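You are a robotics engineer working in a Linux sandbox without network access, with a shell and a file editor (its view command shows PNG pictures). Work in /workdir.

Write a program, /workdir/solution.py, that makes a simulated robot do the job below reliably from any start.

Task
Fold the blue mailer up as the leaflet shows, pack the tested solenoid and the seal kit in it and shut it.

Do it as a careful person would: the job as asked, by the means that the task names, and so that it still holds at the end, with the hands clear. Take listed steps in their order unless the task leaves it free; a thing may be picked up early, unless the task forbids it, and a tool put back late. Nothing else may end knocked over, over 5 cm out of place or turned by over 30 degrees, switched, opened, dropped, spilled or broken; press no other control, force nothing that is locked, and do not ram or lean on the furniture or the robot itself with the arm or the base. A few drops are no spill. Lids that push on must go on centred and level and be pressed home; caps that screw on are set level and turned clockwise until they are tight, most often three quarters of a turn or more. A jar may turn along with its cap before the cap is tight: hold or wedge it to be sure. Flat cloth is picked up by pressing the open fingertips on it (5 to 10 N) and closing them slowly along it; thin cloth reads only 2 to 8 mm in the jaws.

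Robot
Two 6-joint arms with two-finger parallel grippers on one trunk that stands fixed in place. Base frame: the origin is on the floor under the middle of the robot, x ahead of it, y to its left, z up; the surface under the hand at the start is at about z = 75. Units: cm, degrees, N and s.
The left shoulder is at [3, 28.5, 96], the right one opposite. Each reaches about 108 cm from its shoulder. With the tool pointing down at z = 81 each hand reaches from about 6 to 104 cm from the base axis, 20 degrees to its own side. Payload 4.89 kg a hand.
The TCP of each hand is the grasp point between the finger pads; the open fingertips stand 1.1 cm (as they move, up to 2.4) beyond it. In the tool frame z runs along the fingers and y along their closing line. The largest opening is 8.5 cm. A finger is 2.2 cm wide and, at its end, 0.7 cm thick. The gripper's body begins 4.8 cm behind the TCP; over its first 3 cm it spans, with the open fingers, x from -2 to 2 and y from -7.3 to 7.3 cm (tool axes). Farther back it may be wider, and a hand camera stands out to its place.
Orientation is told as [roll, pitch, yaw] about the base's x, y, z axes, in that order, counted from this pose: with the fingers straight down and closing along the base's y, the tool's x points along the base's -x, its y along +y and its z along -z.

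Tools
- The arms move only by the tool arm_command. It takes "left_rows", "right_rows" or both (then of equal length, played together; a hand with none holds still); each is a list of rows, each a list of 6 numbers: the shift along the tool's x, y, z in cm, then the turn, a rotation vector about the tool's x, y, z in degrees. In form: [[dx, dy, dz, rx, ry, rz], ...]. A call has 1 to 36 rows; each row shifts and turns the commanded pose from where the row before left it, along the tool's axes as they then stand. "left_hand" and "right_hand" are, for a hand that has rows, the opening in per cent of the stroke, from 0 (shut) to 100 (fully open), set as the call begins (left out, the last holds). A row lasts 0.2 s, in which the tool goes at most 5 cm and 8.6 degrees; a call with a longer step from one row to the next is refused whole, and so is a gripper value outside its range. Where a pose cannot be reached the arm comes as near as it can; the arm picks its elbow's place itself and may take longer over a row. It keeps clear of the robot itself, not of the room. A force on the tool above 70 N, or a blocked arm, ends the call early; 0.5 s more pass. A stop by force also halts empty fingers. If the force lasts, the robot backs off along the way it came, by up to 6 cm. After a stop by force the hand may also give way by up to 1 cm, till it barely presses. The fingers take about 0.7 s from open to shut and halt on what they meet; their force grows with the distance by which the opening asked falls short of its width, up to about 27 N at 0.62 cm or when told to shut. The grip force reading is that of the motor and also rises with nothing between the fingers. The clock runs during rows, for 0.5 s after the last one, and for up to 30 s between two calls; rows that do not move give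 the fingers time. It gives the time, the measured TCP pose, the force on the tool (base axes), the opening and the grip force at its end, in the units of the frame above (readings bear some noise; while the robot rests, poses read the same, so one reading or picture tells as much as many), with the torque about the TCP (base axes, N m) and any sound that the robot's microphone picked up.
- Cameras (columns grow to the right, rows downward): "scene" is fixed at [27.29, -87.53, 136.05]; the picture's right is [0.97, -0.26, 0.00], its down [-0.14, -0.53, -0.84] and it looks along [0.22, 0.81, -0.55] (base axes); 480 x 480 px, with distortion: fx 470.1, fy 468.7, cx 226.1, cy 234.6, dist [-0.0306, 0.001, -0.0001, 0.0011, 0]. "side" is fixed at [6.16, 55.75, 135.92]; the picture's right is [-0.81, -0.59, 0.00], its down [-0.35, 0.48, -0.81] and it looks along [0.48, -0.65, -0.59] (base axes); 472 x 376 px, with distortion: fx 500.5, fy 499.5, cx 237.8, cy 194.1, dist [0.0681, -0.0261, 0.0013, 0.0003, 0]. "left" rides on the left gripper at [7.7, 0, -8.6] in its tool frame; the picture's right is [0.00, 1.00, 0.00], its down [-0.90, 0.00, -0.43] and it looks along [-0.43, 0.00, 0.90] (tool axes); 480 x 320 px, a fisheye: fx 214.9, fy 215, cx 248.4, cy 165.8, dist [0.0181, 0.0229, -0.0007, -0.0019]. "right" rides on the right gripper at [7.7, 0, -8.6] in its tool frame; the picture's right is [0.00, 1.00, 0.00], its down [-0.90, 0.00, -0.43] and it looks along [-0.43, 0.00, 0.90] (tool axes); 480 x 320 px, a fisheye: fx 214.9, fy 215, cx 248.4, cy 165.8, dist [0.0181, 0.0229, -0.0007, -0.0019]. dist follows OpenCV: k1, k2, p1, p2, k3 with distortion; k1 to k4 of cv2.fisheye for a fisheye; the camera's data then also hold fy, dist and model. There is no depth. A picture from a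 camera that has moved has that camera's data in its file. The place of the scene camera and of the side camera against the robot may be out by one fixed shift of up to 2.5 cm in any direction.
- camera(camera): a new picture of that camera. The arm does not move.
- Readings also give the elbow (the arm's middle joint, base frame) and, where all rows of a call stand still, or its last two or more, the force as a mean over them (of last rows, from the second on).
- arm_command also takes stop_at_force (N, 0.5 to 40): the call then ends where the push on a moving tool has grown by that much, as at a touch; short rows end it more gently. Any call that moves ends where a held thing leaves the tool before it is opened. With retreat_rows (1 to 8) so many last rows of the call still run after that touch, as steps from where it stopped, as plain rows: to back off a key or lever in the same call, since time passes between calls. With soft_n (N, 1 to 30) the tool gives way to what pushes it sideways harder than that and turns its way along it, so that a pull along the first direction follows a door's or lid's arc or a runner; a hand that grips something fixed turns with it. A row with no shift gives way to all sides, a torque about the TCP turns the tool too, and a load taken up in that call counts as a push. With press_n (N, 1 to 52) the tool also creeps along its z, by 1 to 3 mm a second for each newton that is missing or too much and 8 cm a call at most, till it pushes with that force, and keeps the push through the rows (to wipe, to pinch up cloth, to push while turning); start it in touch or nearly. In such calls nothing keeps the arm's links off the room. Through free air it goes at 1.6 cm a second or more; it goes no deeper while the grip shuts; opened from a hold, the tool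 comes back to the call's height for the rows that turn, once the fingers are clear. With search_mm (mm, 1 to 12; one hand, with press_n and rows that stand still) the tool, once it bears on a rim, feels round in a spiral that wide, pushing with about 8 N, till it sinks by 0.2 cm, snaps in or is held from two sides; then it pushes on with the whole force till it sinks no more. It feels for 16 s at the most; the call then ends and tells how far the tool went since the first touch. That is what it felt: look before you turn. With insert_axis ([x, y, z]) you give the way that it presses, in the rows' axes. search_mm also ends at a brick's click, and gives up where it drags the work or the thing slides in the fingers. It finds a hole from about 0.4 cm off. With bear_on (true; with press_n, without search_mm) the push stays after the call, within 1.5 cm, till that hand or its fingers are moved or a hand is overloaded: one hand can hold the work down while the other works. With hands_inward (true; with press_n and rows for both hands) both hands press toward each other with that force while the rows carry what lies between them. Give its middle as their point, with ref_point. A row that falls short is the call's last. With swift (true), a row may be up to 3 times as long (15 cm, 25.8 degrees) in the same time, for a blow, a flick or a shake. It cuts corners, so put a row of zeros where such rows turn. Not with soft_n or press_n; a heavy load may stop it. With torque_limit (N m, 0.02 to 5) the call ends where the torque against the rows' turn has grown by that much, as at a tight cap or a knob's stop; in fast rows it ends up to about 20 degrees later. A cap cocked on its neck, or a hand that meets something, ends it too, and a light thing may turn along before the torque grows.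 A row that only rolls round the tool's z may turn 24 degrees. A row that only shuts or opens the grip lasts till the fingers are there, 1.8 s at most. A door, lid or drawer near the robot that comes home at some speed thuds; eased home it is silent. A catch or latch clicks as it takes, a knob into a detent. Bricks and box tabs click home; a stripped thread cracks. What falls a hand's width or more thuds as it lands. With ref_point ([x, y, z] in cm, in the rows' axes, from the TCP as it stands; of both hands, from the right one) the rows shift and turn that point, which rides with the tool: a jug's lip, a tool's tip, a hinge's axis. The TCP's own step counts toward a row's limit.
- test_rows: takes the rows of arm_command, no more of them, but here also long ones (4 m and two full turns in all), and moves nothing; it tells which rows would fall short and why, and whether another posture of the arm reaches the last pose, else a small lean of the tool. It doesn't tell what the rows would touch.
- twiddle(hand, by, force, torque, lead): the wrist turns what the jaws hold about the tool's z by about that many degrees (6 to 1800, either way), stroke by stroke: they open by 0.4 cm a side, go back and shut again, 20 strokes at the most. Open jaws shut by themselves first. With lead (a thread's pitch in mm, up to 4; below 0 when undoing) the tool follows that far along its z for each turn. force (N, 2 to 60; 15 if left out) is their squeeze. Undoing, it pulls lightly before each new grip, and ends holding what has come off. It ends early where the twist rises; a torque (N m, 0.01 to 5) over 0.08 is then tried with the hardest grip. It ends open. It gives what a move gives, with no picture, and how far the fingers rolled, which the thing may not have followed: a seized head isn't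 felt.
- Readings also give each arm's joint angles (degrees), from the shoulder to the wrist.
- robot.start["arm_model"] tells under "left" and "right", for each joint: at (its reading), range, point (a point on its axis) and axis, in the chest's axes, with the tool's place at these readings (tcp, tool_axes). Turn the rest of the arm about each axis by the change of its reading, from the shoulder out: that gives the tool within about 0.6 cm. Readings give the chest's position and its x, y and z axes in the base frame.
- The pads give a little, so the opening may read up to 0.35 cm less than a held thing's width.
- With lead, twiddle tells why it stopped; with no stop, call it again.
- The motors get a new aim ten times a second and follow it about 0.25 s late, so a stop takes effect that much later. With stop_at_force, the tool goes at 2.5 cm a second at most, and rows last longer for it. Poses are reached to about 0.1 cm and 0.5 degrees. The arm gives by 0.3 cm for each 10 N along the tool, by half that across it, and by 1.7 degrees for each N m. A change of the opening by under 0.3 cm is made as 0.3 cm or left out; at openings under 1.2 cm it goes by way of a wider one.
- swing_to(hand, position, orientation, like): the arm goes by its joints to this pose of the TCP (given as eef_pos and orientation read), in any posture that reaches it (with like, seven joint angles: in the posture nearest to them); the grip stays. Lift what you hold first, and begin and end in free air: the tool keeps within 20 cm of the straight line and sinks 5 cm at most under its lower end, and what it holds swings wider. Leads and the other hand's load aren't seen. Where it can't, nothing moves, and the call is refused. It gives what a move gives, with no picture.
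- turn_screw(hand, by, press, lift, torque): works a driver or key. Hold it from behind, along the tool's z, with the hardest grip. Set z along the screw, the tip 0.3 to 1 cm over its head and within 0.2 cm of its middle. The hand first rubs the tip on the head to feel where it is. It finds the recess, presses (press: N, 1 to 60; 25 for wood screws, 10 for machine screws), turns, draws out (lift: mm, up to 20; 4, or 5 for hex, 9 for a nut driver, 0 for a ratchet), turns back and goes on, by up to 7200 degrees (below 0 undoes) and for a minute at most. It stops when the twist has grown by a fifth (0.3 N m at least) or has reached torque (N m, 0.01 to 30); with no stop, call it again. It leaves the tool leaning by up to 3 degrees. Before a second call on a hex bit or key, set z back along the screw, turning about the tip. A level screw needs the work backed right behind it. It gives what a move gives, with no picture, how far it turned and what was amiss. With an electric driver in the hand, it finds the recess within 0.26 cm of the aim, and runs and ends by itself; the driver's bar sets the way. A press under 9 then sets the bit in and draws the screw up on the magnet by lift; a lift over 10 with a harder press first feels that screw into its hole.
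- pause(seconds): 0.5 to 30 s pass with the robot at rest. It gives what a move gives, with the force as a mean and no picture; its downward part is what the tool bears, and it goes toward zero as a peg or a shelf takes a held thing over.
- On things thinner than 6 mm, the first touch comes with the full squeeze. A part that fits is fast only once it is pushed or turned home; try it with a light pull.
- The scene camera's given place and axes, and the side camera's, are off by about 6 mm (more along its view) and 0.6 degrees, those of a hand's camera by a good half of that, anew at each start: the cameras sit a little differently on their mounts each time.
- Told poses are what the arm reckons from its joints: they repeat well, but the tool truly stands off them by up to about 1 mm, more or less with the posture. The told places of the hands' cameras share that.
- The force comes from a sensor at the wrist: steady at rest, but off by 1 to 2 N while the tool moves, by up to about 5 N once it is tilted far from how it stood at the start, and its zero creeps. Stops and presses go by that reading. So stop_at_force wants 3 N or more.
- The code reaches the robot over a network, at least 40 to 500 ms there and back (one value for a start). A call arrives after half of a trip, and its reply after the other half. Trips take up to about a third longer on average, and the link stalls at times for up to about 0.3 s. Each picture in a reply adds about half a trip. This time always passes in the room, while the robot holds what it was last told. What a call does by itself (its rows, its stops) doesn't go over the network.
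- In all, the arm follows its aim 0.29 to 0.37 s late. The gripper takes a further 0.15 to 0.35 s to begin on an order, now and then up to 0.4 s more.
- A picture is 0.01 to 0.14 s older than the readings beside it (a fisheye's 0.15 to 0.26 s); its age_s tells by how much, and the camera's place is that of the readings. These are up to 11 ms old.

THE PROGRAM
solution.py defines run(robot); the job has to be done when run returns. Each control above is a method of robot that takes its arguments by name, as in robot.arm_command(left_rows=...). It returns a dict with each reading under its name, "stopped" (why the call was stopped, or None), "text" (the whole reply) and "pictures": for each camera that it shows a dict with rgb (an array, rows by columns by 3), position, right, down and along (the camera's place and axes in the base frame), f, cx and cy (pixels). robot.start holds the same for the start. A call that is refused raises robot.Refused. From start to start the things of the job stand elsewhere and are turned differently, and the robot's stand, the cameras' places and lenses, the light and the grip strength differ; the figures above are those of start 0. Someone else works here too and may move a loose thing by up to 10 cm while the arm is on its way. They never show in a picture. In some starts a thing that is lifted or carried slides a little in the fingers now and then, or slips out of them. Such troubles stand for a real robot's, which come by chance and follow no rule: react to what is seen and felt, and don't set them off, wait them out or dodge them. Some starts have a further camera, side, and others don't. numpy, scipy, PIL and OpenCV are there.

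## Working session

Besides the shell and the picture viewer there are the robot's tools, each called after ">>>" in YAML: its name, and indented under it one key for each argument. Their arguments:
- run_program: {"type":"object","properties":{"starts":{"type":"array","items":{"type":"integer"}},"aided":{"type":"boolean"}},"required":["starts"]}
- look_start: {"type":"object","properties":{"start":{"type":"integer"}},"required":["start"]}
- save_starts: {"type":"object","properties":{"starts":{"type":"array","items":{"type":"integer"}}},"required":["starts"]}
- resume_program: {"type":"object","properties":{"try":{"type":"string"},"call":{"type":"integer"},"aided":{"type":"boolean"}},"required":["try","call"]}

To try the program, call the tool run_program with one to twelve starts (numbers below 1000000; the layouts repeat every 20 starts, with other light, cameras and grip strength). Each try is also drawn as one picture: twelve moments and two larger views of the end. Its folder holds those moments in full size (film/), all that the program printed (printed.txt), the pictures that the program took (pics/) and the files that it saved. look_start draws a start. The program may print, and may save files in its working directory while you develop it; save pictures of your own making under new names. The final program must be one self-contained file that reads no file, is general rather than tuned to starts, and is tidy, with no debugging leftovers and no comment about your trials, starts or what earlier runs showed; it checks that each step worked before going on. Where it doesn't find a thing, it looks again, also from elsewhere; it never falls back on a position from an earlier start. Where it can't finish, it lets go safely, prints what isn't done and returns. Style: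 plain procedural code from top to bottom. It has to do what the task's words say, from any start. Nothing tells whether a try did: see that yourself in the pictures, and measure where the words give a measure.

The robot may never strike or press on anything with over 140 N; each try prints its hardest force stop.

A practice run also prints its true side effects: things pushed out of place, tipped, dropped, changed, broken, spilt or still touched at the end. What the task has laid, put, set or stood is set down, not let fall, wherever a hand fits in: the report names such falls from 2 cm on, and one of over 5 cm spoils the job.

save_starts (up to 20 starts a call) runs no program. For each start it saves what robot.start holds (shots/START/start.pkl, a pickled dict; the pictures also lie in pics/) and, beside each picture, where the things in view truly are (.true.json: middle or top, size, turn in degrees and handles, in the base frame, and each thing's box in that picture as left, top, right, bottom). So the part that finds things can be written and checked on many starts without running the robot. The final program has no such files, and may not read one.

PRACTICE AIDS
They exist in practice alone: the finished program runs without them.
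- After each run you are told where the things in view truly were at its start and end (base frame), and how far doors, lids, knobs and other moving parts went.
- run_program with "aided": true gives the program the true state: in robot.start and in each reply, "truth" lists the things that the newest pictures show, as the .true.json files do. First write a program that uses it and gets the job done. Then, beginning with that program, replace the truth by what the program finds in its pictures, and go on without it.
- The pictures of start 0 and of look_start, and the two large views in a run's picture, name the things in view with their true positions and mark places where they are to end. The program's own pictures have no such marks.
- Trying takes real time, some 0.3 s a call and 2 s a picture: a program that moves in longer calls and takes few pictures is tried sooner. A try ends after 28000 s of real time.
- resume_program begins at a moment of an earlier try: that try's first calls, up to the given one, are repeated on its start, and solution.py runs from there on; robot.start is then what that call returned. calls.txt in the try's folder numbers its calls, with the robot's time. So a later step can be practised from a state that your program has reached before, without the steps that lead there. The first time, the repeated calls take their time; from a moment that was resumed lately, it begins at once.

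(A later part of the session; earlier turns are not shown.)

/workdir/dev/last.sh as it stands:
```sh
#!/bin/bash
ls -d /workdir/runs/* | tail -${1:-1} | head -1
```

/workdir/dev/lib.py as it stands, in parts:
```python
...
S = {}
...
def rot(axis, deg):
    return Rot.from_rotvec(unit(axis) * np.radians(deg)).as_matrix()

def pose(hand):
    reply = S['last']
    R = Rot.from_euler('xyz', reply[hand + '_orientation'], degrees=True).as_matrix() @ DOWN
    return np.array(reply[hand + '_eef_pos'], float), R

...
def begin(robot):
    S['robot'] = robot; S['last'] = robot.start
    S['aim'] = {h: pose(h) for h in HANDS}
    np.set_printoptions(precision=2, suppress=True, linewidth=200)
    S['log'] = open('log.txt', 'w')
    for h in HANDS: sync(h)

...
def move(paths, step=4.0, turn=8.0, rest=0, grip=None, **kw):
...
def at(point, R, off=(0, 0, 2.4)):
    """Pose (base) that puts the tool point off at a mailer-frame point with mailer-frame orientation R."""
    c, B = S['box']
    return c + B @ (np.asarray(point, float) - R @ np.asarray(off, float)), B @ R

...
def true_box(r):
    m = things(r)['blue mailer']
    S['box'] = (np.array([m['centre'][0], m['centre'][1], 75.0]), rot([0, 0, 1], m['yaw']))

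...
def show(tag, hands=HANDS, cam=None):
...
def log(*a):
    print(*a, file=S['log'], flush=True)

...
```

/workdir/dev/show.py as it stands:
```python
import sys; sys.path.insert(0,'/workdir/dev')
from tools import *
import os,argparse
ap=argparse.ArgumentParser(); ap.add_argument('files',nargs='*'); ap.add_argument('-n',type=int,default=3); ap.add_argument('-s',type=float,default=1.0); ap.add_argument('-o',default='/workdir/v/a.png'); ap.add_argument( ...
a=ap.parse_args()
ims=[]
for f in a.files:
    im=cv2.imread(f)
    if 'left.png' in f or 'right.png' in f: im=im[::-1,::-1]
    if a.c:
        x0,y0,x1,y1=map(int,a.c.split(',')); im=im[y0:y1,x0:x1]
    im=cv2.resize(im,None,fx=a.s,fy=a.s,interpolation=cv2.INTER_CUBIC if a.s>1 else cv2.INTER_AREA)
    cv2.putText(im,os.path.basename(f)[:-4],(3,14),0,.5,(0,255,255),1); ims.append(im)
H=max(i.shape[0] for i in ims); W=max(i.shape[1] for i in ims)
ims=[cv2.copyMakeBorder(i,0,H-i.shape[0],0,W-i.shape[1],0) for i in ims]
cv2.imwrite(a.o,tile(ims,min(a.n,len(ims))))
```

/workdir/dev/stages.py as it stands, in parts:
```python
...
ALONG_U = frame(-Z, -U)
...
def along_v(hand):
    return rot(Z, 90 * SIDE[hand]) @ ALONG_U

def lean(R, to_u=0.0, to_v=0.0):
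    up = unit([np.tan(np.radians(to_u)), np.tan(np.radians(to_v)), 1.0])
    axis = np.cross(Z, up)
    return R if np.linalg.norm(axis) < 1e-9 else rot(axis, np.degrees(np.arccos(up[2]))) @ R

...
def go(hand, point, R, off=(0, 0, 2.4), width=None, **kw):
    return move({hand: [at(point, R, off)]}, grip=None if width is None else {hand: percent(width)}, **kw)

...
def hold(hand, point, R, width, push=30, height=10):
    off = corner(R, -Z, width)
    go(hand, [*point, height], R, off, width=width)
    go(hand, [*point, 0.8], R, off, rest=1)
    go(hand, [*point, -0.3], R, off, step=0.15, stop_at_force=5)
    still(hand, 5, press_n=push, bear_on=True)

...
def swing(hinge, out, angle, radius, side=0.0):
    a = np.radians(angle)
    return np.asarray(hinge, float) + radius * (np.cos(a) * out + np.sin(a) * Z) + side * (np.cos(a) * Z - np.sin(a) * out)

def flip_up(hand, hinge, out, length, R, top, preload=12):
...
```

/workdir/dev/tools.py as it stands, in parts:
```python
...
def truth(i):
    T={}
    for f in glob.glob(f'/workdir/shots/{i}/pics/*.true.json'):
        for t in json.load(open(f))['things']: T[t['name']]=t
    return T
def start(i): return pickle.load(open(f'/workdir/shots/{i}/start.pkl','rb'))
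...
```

```bash
cd /workdir; d=$(dev/last.sh); cat $d/log.txt | cut -c1-220; python3 dev/show.py -n 3 $d/s0*
```

```text
#4 hold | l [-20.36  -0.9   26.27] F[ 0.  -0.3  0.1] w8.53 | r [3.91 2.52 0.32] F[ 1.7 -7.5 31.2] w5.25  ||   box [53.4, -4.6, 75.1] -94
floor -0.015976414198519247 [-2.01 29.8  -0.01]
edge [-1.98 29.25  0.05] 6.142883123182216
push 9.182467567980588 5.842883123182216
push 11.62754816200926 5.742256964895809
#12 30 | l [-2.25 29.84  3.21] F[-2.4 17.5  2.4] w0.0  || LID=8 TF=9  box [53.4, -4.6, 75.1] -93
#13 60 | l [-2.02 27.08  5.08] F[-0.2  0.8  0.4] w0.0  || TF=15  box [53.3, -4.6, 75.1] -93
#14 top | l [-2.04 24.2   5.86] F[ 0.4 -0.2  0.5] w0.0  || TF=15  box [53.3, -4.6, 75.1] -93
#15 released | l [-2.13 25.7   7.31] F[ 0.5 -0.2 -0.2] w0.0  || TF=15  box [53.3, -4.6, 75.1] -93
#15 flipped | l [-2.13 25.7   7.31] F[ 0.5 -0.2 -0.2] w0.0 | r [3.91 2.68 0.04] F[ 2.2 -6.7 28.3] w6.24  || TF=15  box [53.3, -4.6, 75.1] -93
#18 over | l [-2.88 26.84  0.75] F[ 1.4 -0.   1.4] w5.51  || TF=2  box [53.3, -4.6, 75.1] -93
#20 gripped | l [-1.18 24.5   1.14] F[0. 0. 0.] w0.0  || TF=10  box [53.3, -4.6, 75.1] -93
#22 up30 | l [ 1.47 21.8   9.33] F[0.1 0.3 0.1] w0.0 | r [3.91 2.72 0.02] F[ 2.6 -5.7 30.5] w6.24  || TF=10  box [53.4, -4.6, 75.1] -93
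#24 up60 | l [ 6.08 16.03 14.77] F[ 0.3  0.3 -0.5] w0.0 | r [3.91 2.73 0.02] F[ 2.6 -5.5 30.3] w6.24  ||   box [53.4, -4.6, 75.1] -93
#25 up90 | l [11.73  8.32 15.81] F[-0.3 -0.   0.2] w0.0 | r [3.91 2.73 0.02] F[ 2.7 -5.2 30.3] w6.24  ||   box [53.4, -4.6, 75.1] -93
```

View /workdir/v/a.png

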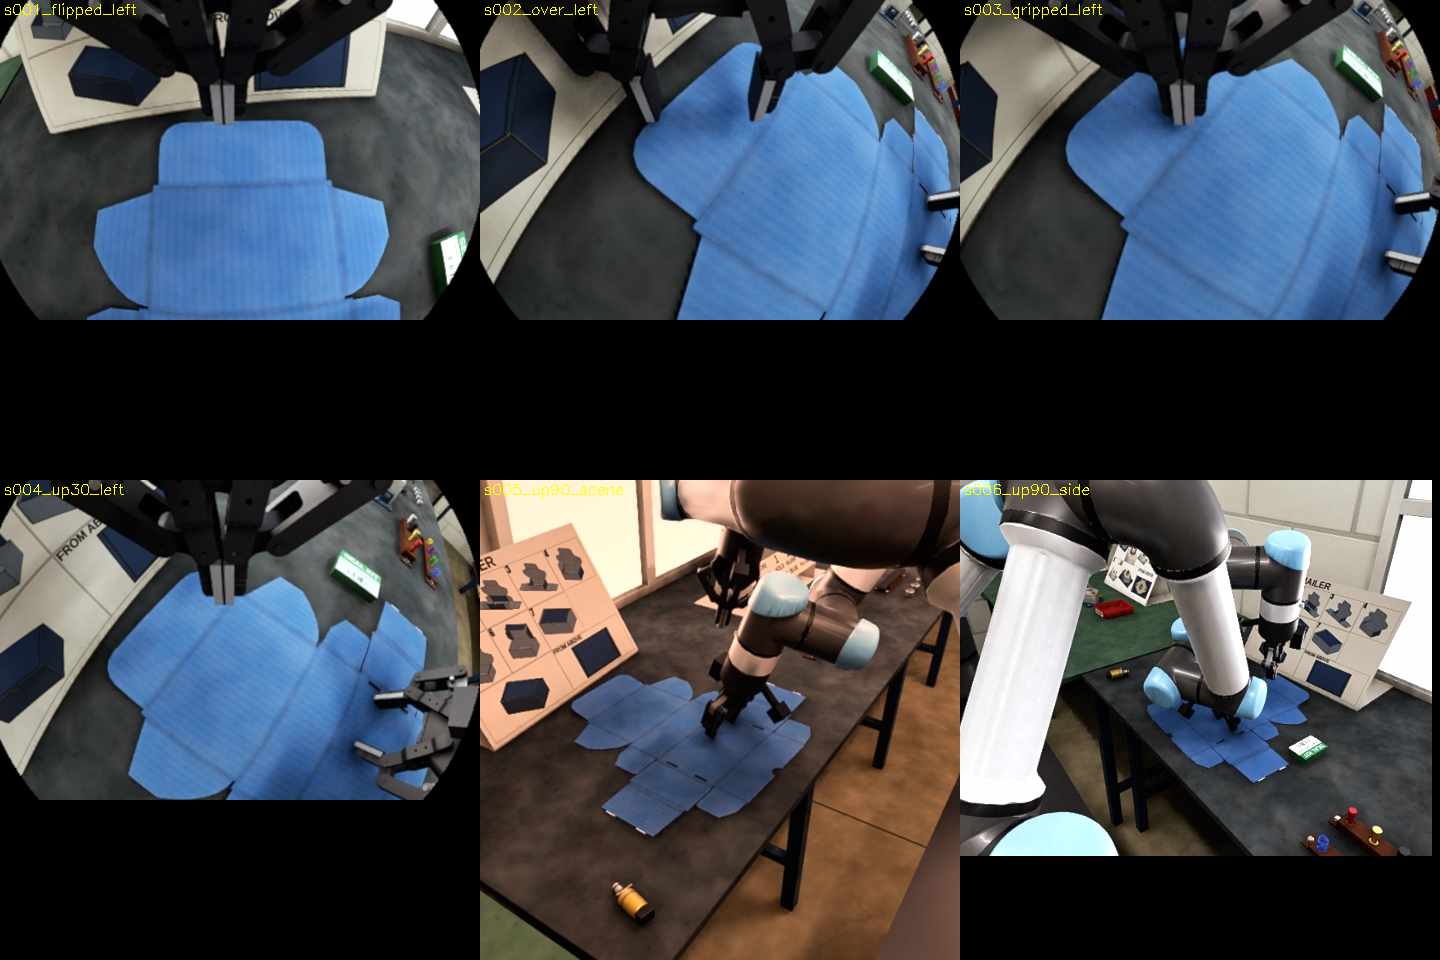

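```bash
cd /workdir && cat dev/lib.py && cat dev/stages.py && cat dev/x3.py
```

```text
import numpy as np
import cv2
from scipy.spatial.transform import Rotation as Rot

DOWN = np.diag([-1.0, 1.0, -1.0])
S = {}
HANDS = ('left', 'right')

def unit(v):
    v = np.asarray(v, float)
    return v / np.linalg.norm(v)

def rot(axis, deg):
    return Rot.from_rotvec(unit(axis) * np.radians(deg)).as_matrix()

def pose(hand):
    reply = S['last']
    R = Rot.from_euler('xyz', reply[hand + '_orientation'], degrees=True).as_matrix() @ DOWN
    return np.array(reply[hand + '_eef_pos'], float), R

def rows_between(a, b, n):
    (p0, R0), (p1, R1) = a, b
    w = Rot.from_matrix(R0.T @ R1).as_rotvec()
    out = []
    for i in range(n):
        R = R0 @ Rot.from_rotvec(w * i / n).as_matrix()
        out.append([float(x) for x in (*(R.T @ (p1 - p0) / n), *np.degrees(w / n))])
    return out

def steps_for(a, b, step, turn):
    ang = np.degrees(Rot.from_matrix(a[1].T @ b[1]).magnitude())
    return max(1, int(np.ceil(max(np.linalg.norm(b[0] - a[0]) / step, ang / turn) - 1e-6)))

def plan(paths, step=4.0, turn=8.0, rest=0):
    paths = {h: [S['aim'][h]] + list(p) for h, p in paths.items() if p}
    n = max(len(p) for p in paths.values())
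    paths = {h: p + [p[-1]] * (n - len(p)) for h, p in paths.items()}
    rows = {h: [] for h in paths}
    for i in range(n - 1):
        k = max(steps_for(p[i], p[i + 1], step, turn) for p in paths.values())
        for h, p in paths.items():
            rows[h] += rows_between(p[i], p[i + 1], k)
    for h in rows:
        rows[h] += [[0.0] * 6] * rest
    return rows

def begin(robot):
    S['robot'] = robot; S['last'] = robot.start
    S['aim'] = {h: pose(h) for h in HANDS}
    np.set_printoptions(precision=2, suppress=True, linewidth=200)
    S['log'] = open('log.txt', 'w')
    for h in HANDS: sync(h)

def sync(hand):
    p, R = pose(hand)
    f = R.T @ np.array(S['last'][hand + '_wrist_force'])
    if np.linalg.norm(f) < 2: f = f * 0
    S['aim'][hand] = (p - R @ (f * [0.015, 0.015, 0.03]), R)

def send(rows, **kw):
    S['last'] = S['robot'].arm_command(**{h + '_rows': r for h, r in rows.items()}, **kw)
    S['calls'] = S.get('calls', 0) + 1
    for h, rs in rows.items():
        p, R = S['aim'][h]
        for r in rs:
            p, R = p + R @ r[:3], R @ Rot.from_rotvec(np.radians(r[3:])).as_matrix()
        S['aim'][h] = (p, R)
        if S['last']['stopped']:
            S['aim'][h] = pose(h)
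        elif 'press_n' in kw or 'soft_n' in kw:
            sync(h)
    return S['last']

def move(paths, step=4.0, turn=8.0, rest=0, grip=None, **kw):
    rows = plan(paths, step, turn, rest)
    for h, g in (grip or {}).items():
        kw[h + '_hand'] = float(g)
    n = len(next(iter(rows.values())))
    for i in range(0, n, 36):
        if send({h: r[i:i + 36] for h, r in rows.items()}, **kw)['stopped']:
            break
    return S['last']

def still(hand, n=3, grip=None, **kw):
    if grip is not None: kw[hand + '_hand'] = float(grip)
    return send({hand: [[0.0] * 6] * n}, **kw)

def frame(z, y):
    z = unit(z); y = np.asarray(y, float); y = unit(y - z * (y @ z))
    return np.column_stack([np.cross(y, z), y, z])

def at(point, R, off=(0, 0, 2.4)):
    """Pose (base) that puts the tool point off at a mailer-frame point with mailer-frame orientation R."""
    c, B = S['box']
    return c + B @ (np.asarray(point, float) - R @ np.asarray(off, float)), B @ R

def where(hand, off=(0, 0, 2.4)):
    c, B = S['box']; p, R = pose(hand)
    return B.T @ (p + R @ np.asarray(off, float) - c)

def force(hand):
    return S['box'][1].T @ np.array(S['last'][hand + '_wrist_force'])

# ---- practice helpers
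def things(r):
    t = r.get('truth') or []
    if isinstance(t, dict): t = t.get('things', t)
    return {x['name'].replace('blue mailer ', ''): x for x in t}

def true_box(r):
    m = things(r)['blue mailer']
    S['box'] = (np.array([m['centre'][0], m['centre'][1], 75.0]), rot([0, 0, 1], m['yaw']))

def short(n): return ''.join(w[0] for w in n.split()).upper() if n != 'lid' else 'LID'

def show(tag, hands=HANDS, cam=None):
    r = S['last']
    s = f"#{S.get('calls', 0)} {tag}"
    for h in hands:
        s += f" | {h[0]} {np.round(where(h), 2)} F{np.round(force(h), 1)} w{r[h + '_grip_width']}"
    if r['stopped']: s += f" STOP {r['stopped'][:70]}"
    for k in r:
        if 'sound' in k or 'heard' in k: s += f" {k}:{r[k]}"
    if cam:
        for c in cam.split():
            r = S['robot'].camera(camera=c); S['calls'] = S.get('calls', 0) + 1
            S['shot'] = S.get('shot', 0) + 1
            cv2.imwrite(f"s{S['shot']:03d}_{tag.split()[0]}_{c}.png", r['pictures'][c]['rgb'][:, :, ::-1])
    T = things(r)
    if T:
        s += '  || ' + ' '.join(f"{short(n)}={T[n]['now']:.0f}" for n in sorted(T) if 'now' in T[n] and abs(T[n]['now']) >= 0.5)
        if 'blue mailer' in T: m = T['blue mailer']; s += f"  box {m['centre']} {m['yaw']:.0f}" + (f" tilt {m['tilt']}" if m['tilt'] else '')
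    log(s)

def log(*a):
    print(*a, file=S['log'], flush=True)

def touch_table(hand, point, R, off):
    move({hand: [at(np.add(point, [0, 0, 0.5]), R, off)]}, rest=1)
    move({hand: [at(np.add(point, [0, 0, -0.4]), R, off)]}, step=0.1, stop_at_force=4)
    return where(hand, off)[2]

U, V, Z = np.eye(3)
ALONG_U = frame(-Z, -U)
SIDE = {'left': -1, 'right': 1}
OTHER = {'left': 'right', 'right': 'left'}

def along_v(hand):
    return rot(Z, 90 * SIDE[hand]) @ ALONG_U

def lean(R, to_u=0.0, to_v=0.0):
    up = unit([np.tan(np.radians(to_u)), np.tan(np.radians(to_v)), 1.0])
    axis = np.cross(Z, up)
    return R if np.linalg.norm(axis) < 1e-9 else rot(axis, np.degrees(np.arccos(up[2]))) @ R

def reach(width):
    return np.sqrt(5.7 ** 2 - (width / 2 - 0.53) ** 2) - 3.27

def corner(R, direction, width=0.0):
    d = R.T @ direction
    return np.array([1.1 * np.sign(np.round(d[0], 3)), (width / 2 + 0.43) * np.sign(np.round(d[1], 3)), reach(width)])

def percent(width):
    return float(np.clip(width / 8.52 * 100, 0, 100))

def go(hand, point, R, off=(0, 0, 2.4), width=None, **kw):
    return move({hand: [at(point, R, off)]}, grip=None if width is None else {hand: percent(width)}, **kw)

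def rise(hand, z, **kw):
    p, R = S['aim'][hand]
    return move({hand: [(np.array([p[0], p[1], max(p[2], S['box'][0][2] + z)]), R)]}, **kw)

def shift(hand, d, **kw):
    p, R = S['aim'][hand]
    return move({hand: [(p + S['box'][1] @ np.asarray(d, float), R)]}, **kw)

def hold(hand, point, R, width, push=30, height=10):
    off = corner(R, -Z, width)
    go(hand, [*point, height], R, off, width=width)
    go(hand, [*point, 0.8], R, off, rest=1)
    go(hand, [*point, -0.3], R, off, step=0.15, stop_at_force=5)
    still(hand, 5, press_n=push, bear_on=True)

def let_go(hand, height=12):
    sync(hand)
    shift(hand, [0, 0, 1.5], step=0.5)
    rise(hand, height, rest=1)
    sync(hand)

def swing(hinge, out, angle, radius, side=0.0):
    a = np.radians(angle)
    return np.asarray(hinge, float) + radius * (np.cos(a) * out + np.sin(a) * Z) + side * (np.cos(a) * Z - np.sin(a) * out)

def flip_up(hand, hinge, out, length, R, top, preload=12):
    hinge = np.array([*hinge, 0.15])
    off = corner(R, -out * 0.5 - Z * 0.5)
    off[0] = 1.1 * np.sign((R.T @ -out)[0])
    start = hinge + out * (length + 0.9)
    go(hand, [*start[:2], 4], R, off, width=0)
    go(hand, [*start[:2], 0.5], R, off, rest=1)
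    go(hand, [*start[:2], -0.5], R, off, step=0.1, stop_at_force=4)
    floor = where(hand, off)[2]
    go(hand, [*start[:2], floor + 0.07], R, off, rest=2)
    zero = force(hand)
    log('floor', floor, where(hand, off))
    go(hand, [*(start - out * 1.8)[:2], floor + 0.07], R, off, step=0.1, stop_at_force=8)
    radius = (where(hand, off) - hinge) @ out
    log('edge', where(hand, off), radius)
    radius -= 0.3
    for _ in range(4):
        go(hand, [*(hinge + out * radius)[:2], floor + 0.07], R, off, rest=2)
        push = (force(hand) - zero) @ out
        log('push', push, radius)
        if push > preload - 2: break
        radius -= min(0.3, (preload - push) / 28)
    base = hinge + Z * floor
    arc = lambda a: at(swing(base, out, a, radius, -0.08), R, off)
    move({hand: [arc(a) for a in [1, 2, 3, 4, 6, 8, 10, 12, 15, 18, 21, 24, 27, 30]]}, rest=2); show('30', [hand])
    if top > 60:
        move({hand: [arc(a) for a in np.arange(33, 60.1, 3)]}, rest=2); show('60', [hand])
    move({hand: [arc(a) for a in np.arange(63 if top > 60 else 33, top + 0.1, 3)]}, rest=2); show('top', [hand])
    move({hand: [at(swing(base, out, top - 3, length + 0.1), R, off), at(swing(base, out, top - 12, length + 1.5), R, off)]}, step=0.4, rest=2); show('released', [hand])
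def run(robot):
    begin(robot); true_box(robot.start)
    hold('right',(4,1),lean(ALONG_U,0,-20),6); show('hold')
    flip_up('left',(-2,23.11),V,5.8,lean(ALONG_U,0,-1),90)
    show('flipped',cam='left')
    # grip the tuck flap
    R=lean(along_v('left'),0,20)
    go('left',[-2,27,10],R,width=5.5)
    go('left',[-2,27.0,2.2],R,off=(0,0,2.0),rest=2); show('over',['left'],cam='left')
    h=np.array([-2,23.11,0.15])
    go('left',swing(h,V,70,2.6),R,width=0,step=0.5,rest=4); show('gripped',['left'],cam='left')
    b=np.array([-2,5.67,0.15])
    def P(a):
        ab=np.interp(a,[0,60,130],[70,80,115]); R=lean(along_v('left'),0,90-ab)
        return at(swing(swing(b,V,a,17.35),V,ab,2.6),R)
    for a0,a1 in ((0,30),(30,60),(60,90)):
        move({'left':[P(a) for a in range(a0+3,a1+1,3)]},rest=2); show('up%d'%a1,cam='left' if a1==30 else 'scene side' if a1==90 else None)
```

```bash
cd /workdir && cat dev/tools.py dev/show.py dev/last.sh; d=$(dev/last.sh); echo $d; cat $d/log.txt; ls $d
```

```text
import json, glob, pickle, numpy as np, cv2
def loadpic(path):
    d=json.load(open(path[:-4]+'.json'))
    for k in ('position','right','down','along','dist'): d[k]=np.array(d[k],float)
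    d['rgb']=cv2.imread(path)[:,:,::-1].copy()
    return d
def project(pic,P):
    P=np.asarray(P,float); sh=P.shape[:-1]; P=P.reshape(-1,3)-pic['position']
    x,y,z=P@pic['right'],P@pic['down'],P@pic['along']
    k=pic['dist']
    if pic['model']=='fisheye':
        r=np.hypot(x,y)+1e-9; th=np.arctan2(r,z); t2=th*th
        td=th*(1+t2*(k[0]+t2*(k[1]+t2*(k[2]+t2*k[3]))))
        u,v=td*x/r,td*y/r
    else:
        z=np.maximum(z,1e-3); a,b=x/z,y/z; r2=a*a+b*b; g=1+r2*(k[0]+r2*(k[1]+r2*k[4]))
        u=a*g+2*k[2]*a*b+k[3]*(r2+2*a*a); v=b*g+k[2]*(r2+2*b*b)+2*k[3]*a*b
    return np.stack([pic['f']*u+pic['cx'],pic['fy']*v+pic['cy']],-1).reshape(*sh,2)
def rays(pic,uv):
    uv=np.asarray(uv,float).reshape(-1,1,2)
    K=np.array([[pic['f'],0,pic['cx']],[0,pic['fy'],pic['cy']],[0,0,1]])
    n=(cv2.fisheye.undistortPoints(uv,K,pic['dist']) if pic['model']=='fisheye' else cv2.undistortPoints(uv,K,pic['dist'])).reshape(-1,2)
    d=n[:,:1]*pic['right']+n[:,1:]*pic['down']+pic['along']
    return d/np.linalg.norm(d,axis=1,keepdims=True)
def onplane(pic,uv,z):
    d=rays(pic,uv); return pic['position']+d*((z-pic['position'][2])/d[:,2:])
def truth(i):
    T={}
    for f in glob.glob(f'/workdir/shots/{i}/pics/*.true.json'):
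        for t in json.load(open(f))['things']: T[t['name']]=t
    return T
def start(i): return pickle.load(open(f'/workdir/shots/{i}/start.pkl','rb'))
def ortho(pic,x0,x1,y0,y1,res,z=75):
    X,Y=np.meshgrid(np.arange(x1,x0,-res),np.arange(y1,y0,-res),indexing='ij')
    uv=project(pic,np.stack([X,Y,X*0+z],-1)).astype(np.float32)
    return cv2.remap(pic['rgb'],uv[...,0],uv[...,1],cv2.INTER_CUBIC)
def tile(ims,n,w=None,h=None):
    if w: ims=[cv2.resize(i,(w,h),interpolation=cv2.INTER_AREA if i.shape[1]>w else cv2.INTER_CUBIC) for i in ims]
    ims=list(ims)
    while len(ims)%n: ims.append(ims[0]*0)
    return np.vstack([np.hstack(ims[i:i+n]) for i in range(0,len(ims),n)])
def save(p,im): cv2.imwrite(p,np.ascontiguousarray(im[:,:,::-1]))
import sys; sys.path.insert(0,'/workdir/dev')
from tools import *
import os,argparse
ap=argparse.ArgumentParser(); ap.add_argument('files',nargs='*'); ap.add_argument('-n',type=int,default=3); ap.add_argument('-s',type=float,default=1.0); ap.add_argument('-o',default='/workdir/v/a.png'); ap.add_argument('-c',default=None)
a=ap.parse_args()
ims=[]
for f in a.files:
    im=cv2.imread(f)
    if 'left.png' in f or 'right.png' in f: im=im[::-1,::-1]
    if a.c:
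        x0,y0,x1,y1=map(int,a.c.split(',')); im=im[y0:y1,x0:x1]
    im=cv2.resize(im,None,fx=a.s,fy=a.s,interpolation=cv2.INTER_CUBIC if a.s>1 else cv2.INTER_AREA)
    cv2.putText(im,os.path.basename(f)[:-4],(3,14),0,.5,(0,255,255),1); ims.append(im)
H=max(i.shape[0] for i in ims); W=max(i.shape[1] for i in ims)
ims=[cv2.copyMakeBorder(i,0,H-i.shape[0],0,W-i.shape[1],0) for i in ims]
cv2.imwrite(a.o,tile(ims,min(a.n,len(ims))))
#!/bin/bash
ls -d /workdir/runs/* | tail -${1:-1} | head -1
/workdir/runs/013_start14
#4 hold | l [-20.36  -0.9   26.27] F[ 0.  -0.3  0.1] w8.53 | r [3.91 2.52 0.32] F[ 1.7 -7.5 31.2] w5.25  ||   box [53.4, -4.6, 75.1] -94
floor -0.015976414198519247 [-2.01 29.8  -0.01]
edge [-1.98 29.25  0.05] 6.142883123182216
push 9.182467567980588 5.842883123182216
push 11.62754816200926 5.742256964895809
#12 30 | l [-2.25 29.84  3.21] F[-2.4 17.5  2.4] w0.0  || LID=8 TF=9  box [53.4, -4.6, 75.1] -93
#13 60 | l [-2.02 27.08  5.08] F[-0.2  0.8  0.4] w0.0  || TF=15  box [53.3, -4.6, 75.1] -93
#14 top | l [-2.04 24.2   5.86] F[ 0.4 -0.2  0.5] w0.0  || TF=15  box [53.3, -4.6, 75.1] -93
#15 released | l [-2.13 25.7   7.31] F[ 0.5 -0.2 -0.2] w0.0  || TF=15  box [53.3, -4.6, 75.1] -93
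#15 flipped | l [-2.13 25.7   7.31] F[ 0.5 -0.2 -0.2] w0.0 | r [3.91 2.68 0.04] F[ 2.2 -6.7 28.3] w6.24  || TF=15  box [53.3, -4.6, 75.1] -93
#18 over | l [-2.88 26.84  0.75] F[ 1.4 -0.   1.4] w5.51  || TF=2  box [53.3, -4.6, 75.1] -93
#20 gripped | l [-1.18 24.5   1.14] F[0. 0. 0.] w0.0  || TF=10  box [53.3, -4.6, 75.1] -93
#22 up30 | l [ 1.47 21.8   9.33] F[0.1 0.3 0.1] w0.0 | r [3.91 2.72 0.02] F[ 2.6 -5.7 30.5] w6.24  || TF=10  box [53.4, -4.6, 75.1] -93
#24 up60 | l [ 6.08 16.03 14.77] F[ 0.3  0.3 -0.5] w0.0 | r [3.91 2.73 0.02] F[ 2.6 -5.5 30.3] w6.24  ||   box [53.4, -4.6, 75.1] -93
#25 up90 | l [11.73  8.32 15.81] F[-0.3 -0.   0.2] w0.0 | r [3.91 2.73 0.02] F[ 2.7 -5.2 30.3] w6.24  ||   box [53.4, -4.6, 75.1] -93
calls.txt
film
film.png
log.txt
pics
printed.txt
s001_flipped_left.png
s002_over_left.png
s003_gripped_left.png
s004_up30_left.png
s005_up90_scene.png
s006_up90_side.png
solution.py
```

View /workdir/start0/pics/000_scene.png

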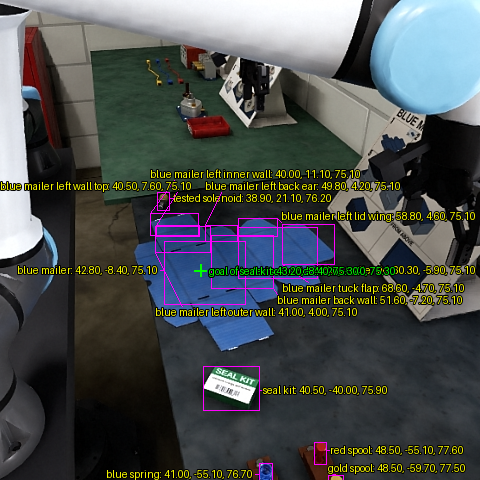

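```bash
cd /workdir && d=$(dev/last.sh); cat $d/calls.txt | cut -c1-250 | tail -12; python3 dev/show.py -n 2 -s 1.2 $d/s005_up90_scene.png $d/s006_up90_side.png
```

```text
16 36.0 s camera
17 38.4 s arm_command
18 40.1 s arm_command
19 40.1 s camera
20 42.8 s arm_command
21 42.9 s camera
22 46.9 s arm_command
23 47.0 s camera
24 50.1 s arm_command
25 53.2 s arm_command
26 53.3 s camera
27 53.4 s camera
```

View /workdir/v/a.png

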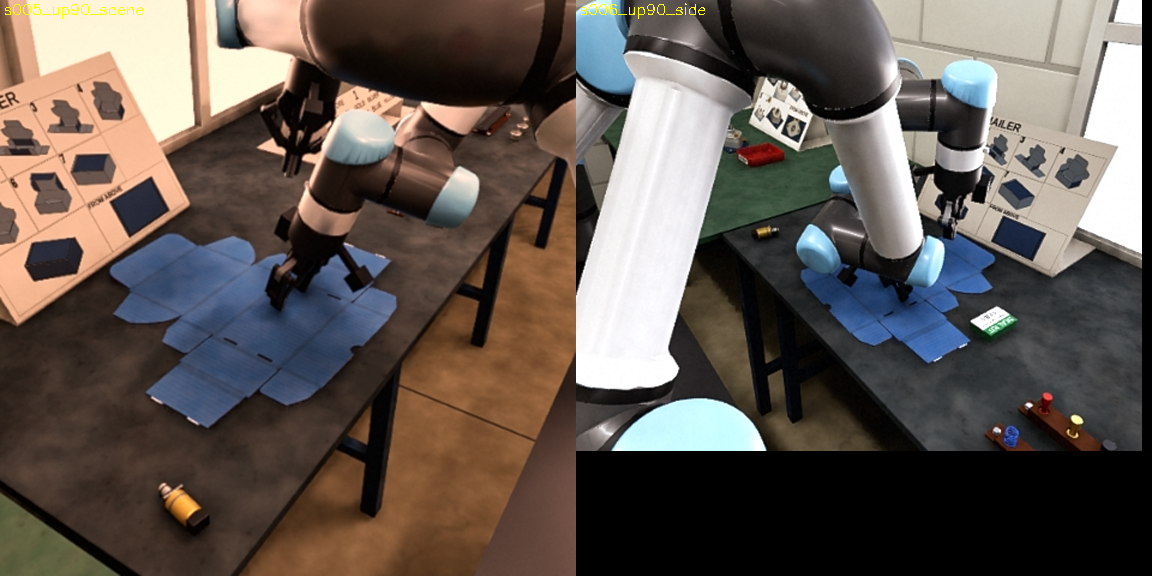

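```bash
cd /workdir && python3 - <<'E'
import sys; sys.path.insert(0,'dev')
from tools import *
T=truth(14)
for k,v in T.items():
    if any(w in k for w in ('lid','left inner','goal','left wall top')) or k=='blue mailer': print(json.dumps(v)[:600])
s=start(14)
print(s.keys())
m=s['arm_model']['left']
print(json.dumps(m)[:1800])
E
```

```text
{"name": "blue mailer", "centre": [53.2, -4.6, 75.1], "size": [18.6, 11.3, 0.3], "yaw": -94.0, "tilt": 0, "foot_top_z": [75.0, 75.3], "box": [95, 80, 192, 150]}
{"name": "blue mailer left inner wall", "centre": [54.5, 15.1, 75.1], "handles": [[54.6, 17.5, 75.1]], "moves": "turns", "axis": [1.0, -0.06, 0.0], "pivot": [54.3, 11.9, 75.1], "now": 0.0, "shut_open": [90.0, 0.0], "box": [227, 90, 268, 149]}
{"name": "blue mailer left wall top", "centre": [54.3, 11.5, 75.1], "moves": "turns", "axis": [1.0, -0.06, 0.0], "pivot": [54.2, 11.2, 75.1], "now": 0.0, "shut_open": [90.0, 0.0], "box": [224, 90, 229, 149]}
dict_keys(['stopped', 'text', 't', 'left_eef_pos', 'left_orientation', 'left_wrist_force', 'left_moment', 'left_grip_width', 'left_finger_force', 'left_joint angles', 'left_elbow', 'right_eef_pos', 'right_orientation', 'right_wrist_force', 'right_moment', 'right_grip_width', 'right_finger_force', 'right_joint angles', 'right_elbow', 'chest position', 'chest axes', 'pictures', 'arm_model'])
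{"at": [14.51, 6.76, 0.0, 98.56, 105.35, 89.99, 14.49], "range": [[-170.0, 170.0], [-95.0, 112.0], [0.0, 0.0], [2.0, 164.0], [-66.0, 273.0], [-170.0, 170.0], [-175.0, 175.0]], "point": [[6.0, 42.0, 0.0], [2.54, 28.64, 0.0], [2.54, 28.64, 0.0], [10.67, 40.07, 42.2], [47.27, 30.6, 31.84], [44.09, 18.3, 31.84], [53.78, 15.8, 21.85]], "axis": [[0.0, 0.0, -1.0], [0.2505, 0.9681, 0.0], [0.0, 0.0, 0.0], [0.2505, 0.9681, 0.0], [-0.2505, -0.9681, 0.0], [0.9681, -0.2505, 0.0004], [-0.0004, 0.0002, 1.0]], "slides": [false, false, false, false, false, false, false], "tcp": [53.78, 15.79, 7.64], "tool_axes": [[-1.0, 0.0003, -0.0004], [0.0003, 1.0, -0.0002], [0.0004, -0.0002, -1.0]]}
```

```bash
cd /workdir && python3 - <<'E'
import re
s=open('dev/lib.py').read()
s=s.replace("""        S['aim'][h] = (p, R)
        if S['last']['stopped']:""","""        S['aim'][h] = (p, R)
        q, Q = pose(h)
        bad = np.linalg.norm(q - p) > 1.2 or Rot.from_matrix(R.T @ Q).magnitude() > 0.07
        if bad and not S['last']['stopped'] and 'press_n' not in kw and 'soft_n' not in kw:
            log('   !!SHORT', h, np.round(q - p, 1), round(np.degrees(Rot.from_matrix(R.T @ Q).magnitude())), S['last'][h + '_joint angles'], S['last']['text'].split('\\nt:')[0][:260].replace('\\n', ' '))
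            S['aim'][h] = pose(h)
        elif S['last']['stopped']:""")
open('dev/lib.py','w').write(s)
E
cat > dev/x4.py <<'E'
def run(robot):
    begin(robot); true_box(robot.start)
    hold('right',(3,6.5),lean(along_v('right'),35,0),8.5); show('hold')
    R=lean(ALONG_U,-25,0); R=lean(rot(Z,180)@ALONG_U,-25,0) if 0 else R
    R=lean(along_v('left'),-25,0)
    go('left',[-3,-13,10],R,width=0); show('left')
    log(S['last']['text'])
    R=lean(ALONG_U,-20,0)
    flip_up('left',(-3,-5.65),-V,6.45,R,57)
    show('flipped',cam='scene')
    h=np.array([-3,-5.65,0.15])
    for top in (90,120,140,155,165,172,177):
        def P(a):
            ln=np.interp(a,[20,90,135],[45,25,0])
            R=lean(rot(Z,180)@ALONG_U if 0 else ALONG_U,-20,-ln)
            off=np.array([-1.1,-0.43*0,2.39])
            return at(swing(h,-V,a,4.5,-0.15),R,off)
        if top==90:
            move({'left':[at(h+[0,-9,4],lean(ALONG_U,-20,-45)),at(h+[0,-8,1.2],lean(ALONG_U,-20,-45))]}); a0=20
        move({'left':[P(a) for a in np.linspace(a0,top,12)]},rest=3); show('at%d'%top,['left'])
        a0=0.6*top-20
        move({'left':[P(a) for a in np.linspace(top,a0,8)]},rest=2); show('back',['left'])
    show('end',cam='scene')
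E
cat dev/lib.py dev/stages.py dev/x4.py > solution.py
```

```text
(no output)
```

>>> run_program:
  starts: [14]
  aided: true

```text
start 14: the program ran to its end; ended at 83 s after 32 calls; force stops 0; side effects: post box is still touched; post box back is still touched; picture: runs/014_start14/film.png
truly, at the start (base frame, cm): blue mailer middle [53.2, -4.6, 75.1], turned -94.0 degrees; tested solenoid middle [44.4, 29.2, 76.2], turned -102.0 degrees; blue mailer inside top [53.6, -4.6, 75.3], turned -94.0 degrees; seal kit middle [63.7, -27.4, 75.9], turned 180.0 degrees; red spool middle [53.5, -45.1, 77.6], turned -90.0 degrees; gold spool middle [53.5, -49.7, 77.5], turned -90.0 degrees; blue mailer left inner wall middle [54.5, 15.1, 75.1], turned to 0.0 degrees (shut 90.0, open 0.0); black spool middle [53.5, -54.3, 77.4], turned -90.0 degrees; blue mailer left wall top middle [54.3, 11.5, 75.1], turned to 0.0 degrees (shut 90.0, open 0.0); blue mailer left outer wall middle [54.0, 8.0, 75.1], turned to -0.0 degrees (shut 90.0, open 0.0); blue spring middle [46.0, -45.1, 76.7], turned -90.0 degrees; blue mailer left front ear middle [45.2, 7.4, 75.1], turned to -0.0 degrees (shut 90.0, open 0.0); blue mailer right inner wall middle [52.0, -24.3, 75.1], turned to 0.0 degrees (shut 90.0, open 0.0); blue mailer left back ear middle [62.7, 6.3, 75.1], turned to 0.0 degrees (shut 90.0, open 0.0); silver spool middle [53.5, -58.9, 77.3], turned -90.0 degrees; green spring middle [46.0, -49.7, 76.6], turned -90.0 degrees
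truly, at the end (base frame, cm): blue mailer middle [53.6, -4.1, 75.1], turned -94.0 degrees; tested solenoid middle [44.4, 29.2, 76.2], turned -102.0 degrees; blue mailer inside top [54.0, -4.1, 75.3], turned -94.0 degrees; seal kit middle [63.7, -27.4, 75.9], turned 180.0 degrees; blue mailer back wall middle [62.5, -4.7, 75.1], turned to -0.0 degrees (shut 90.0, open 0.0); blue mailer front wall middle [44.8, -3.5, 75.6], turned to 8.3 degrees (shut 90.0, open 0.0); blue mailer right back ear middle [61.6, -16.1, 75.2], turned to 0.1 degrees (shut 90.0, open 0.0); blue mailer left front ear middle [45.7, 8.0, 75.6], turned to 0.0 degrees (shut 90.0, open 0.0); blue mailer lid middle [71.2, -5.3, 75.1], turned to 0.0 degrees (shut 90.0, open 0.0); blue mailer right outer wall middle [52.8, -16.7, 75.2], turned to 0.2 degrees (shut 90.0, open 0.0); blue mailer right lid wing middle [70.5, -15.8, 75.2], turned to 0.2 degrees (shut 90.0, open 0.0); blue mailer left outer wall middle [54.5, 8.5, 75.2], turned to 0.1 degrees (shut 90.0, open 0.0); blue mailer left back ear middle [63.1, 6.8, 75.2], turned to 0.1 degrees (shut 90.0, open 0.0); blue mailer right wall top middle [52.5, -20.2, 75.2], turned to -0.0 degrees (shut 90.0, open 0.0); blue mailer right front ear middle [44.1, -15.0, 75.6], turned to 0.0 degrees (shut 90.0, open 0.0); blue mailer left wall top middle [54.7, 12.1, 75.2], turned to -0.0 degrees (shut 90.0, open 0.0)
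truly, parts that move: blue mailer left inner wall turns from 90 (shut) to 0 (open) degrees: 0 at the start, 0 to 0 on the way, 0 at the end; blue mailer left wall top turns from 90 (shut) to 0 (open) degrees: 0 at the start, 0 to 0 on the way, -0 at the end; blue mailer left outer wall turns from 90 (shut) to 0 (open) degrees: -0 at the start, -0 to 0.1 on the way, 0.1 at the end; blue mailer left front ear turns from 90 (shut) to 0 (open) degrees: -0 at the start, -0 to -0 on the way, 0 at the end; blue mailer right inner wall turns from 90 (shut) to 0 (open) degrees: 0 at the start, 0 to 0 on the way, -0 at the end; blue mailer left back ear turns from 90 (shut) to 0 (open) degrees: 0 at the start, 0 to 0.1 on the way, 0.1 at the end; blue mailer back wall turns from 90 (shut) to 0 (open) degrees: -0 at the start, -0 to -0 on the way, -0 at the end; blue mailer right back ear turns from 90 (shut) to 0 (open) degrees: 0 at the start, 0 to 0.1 on the way, 0.1 at the end
```

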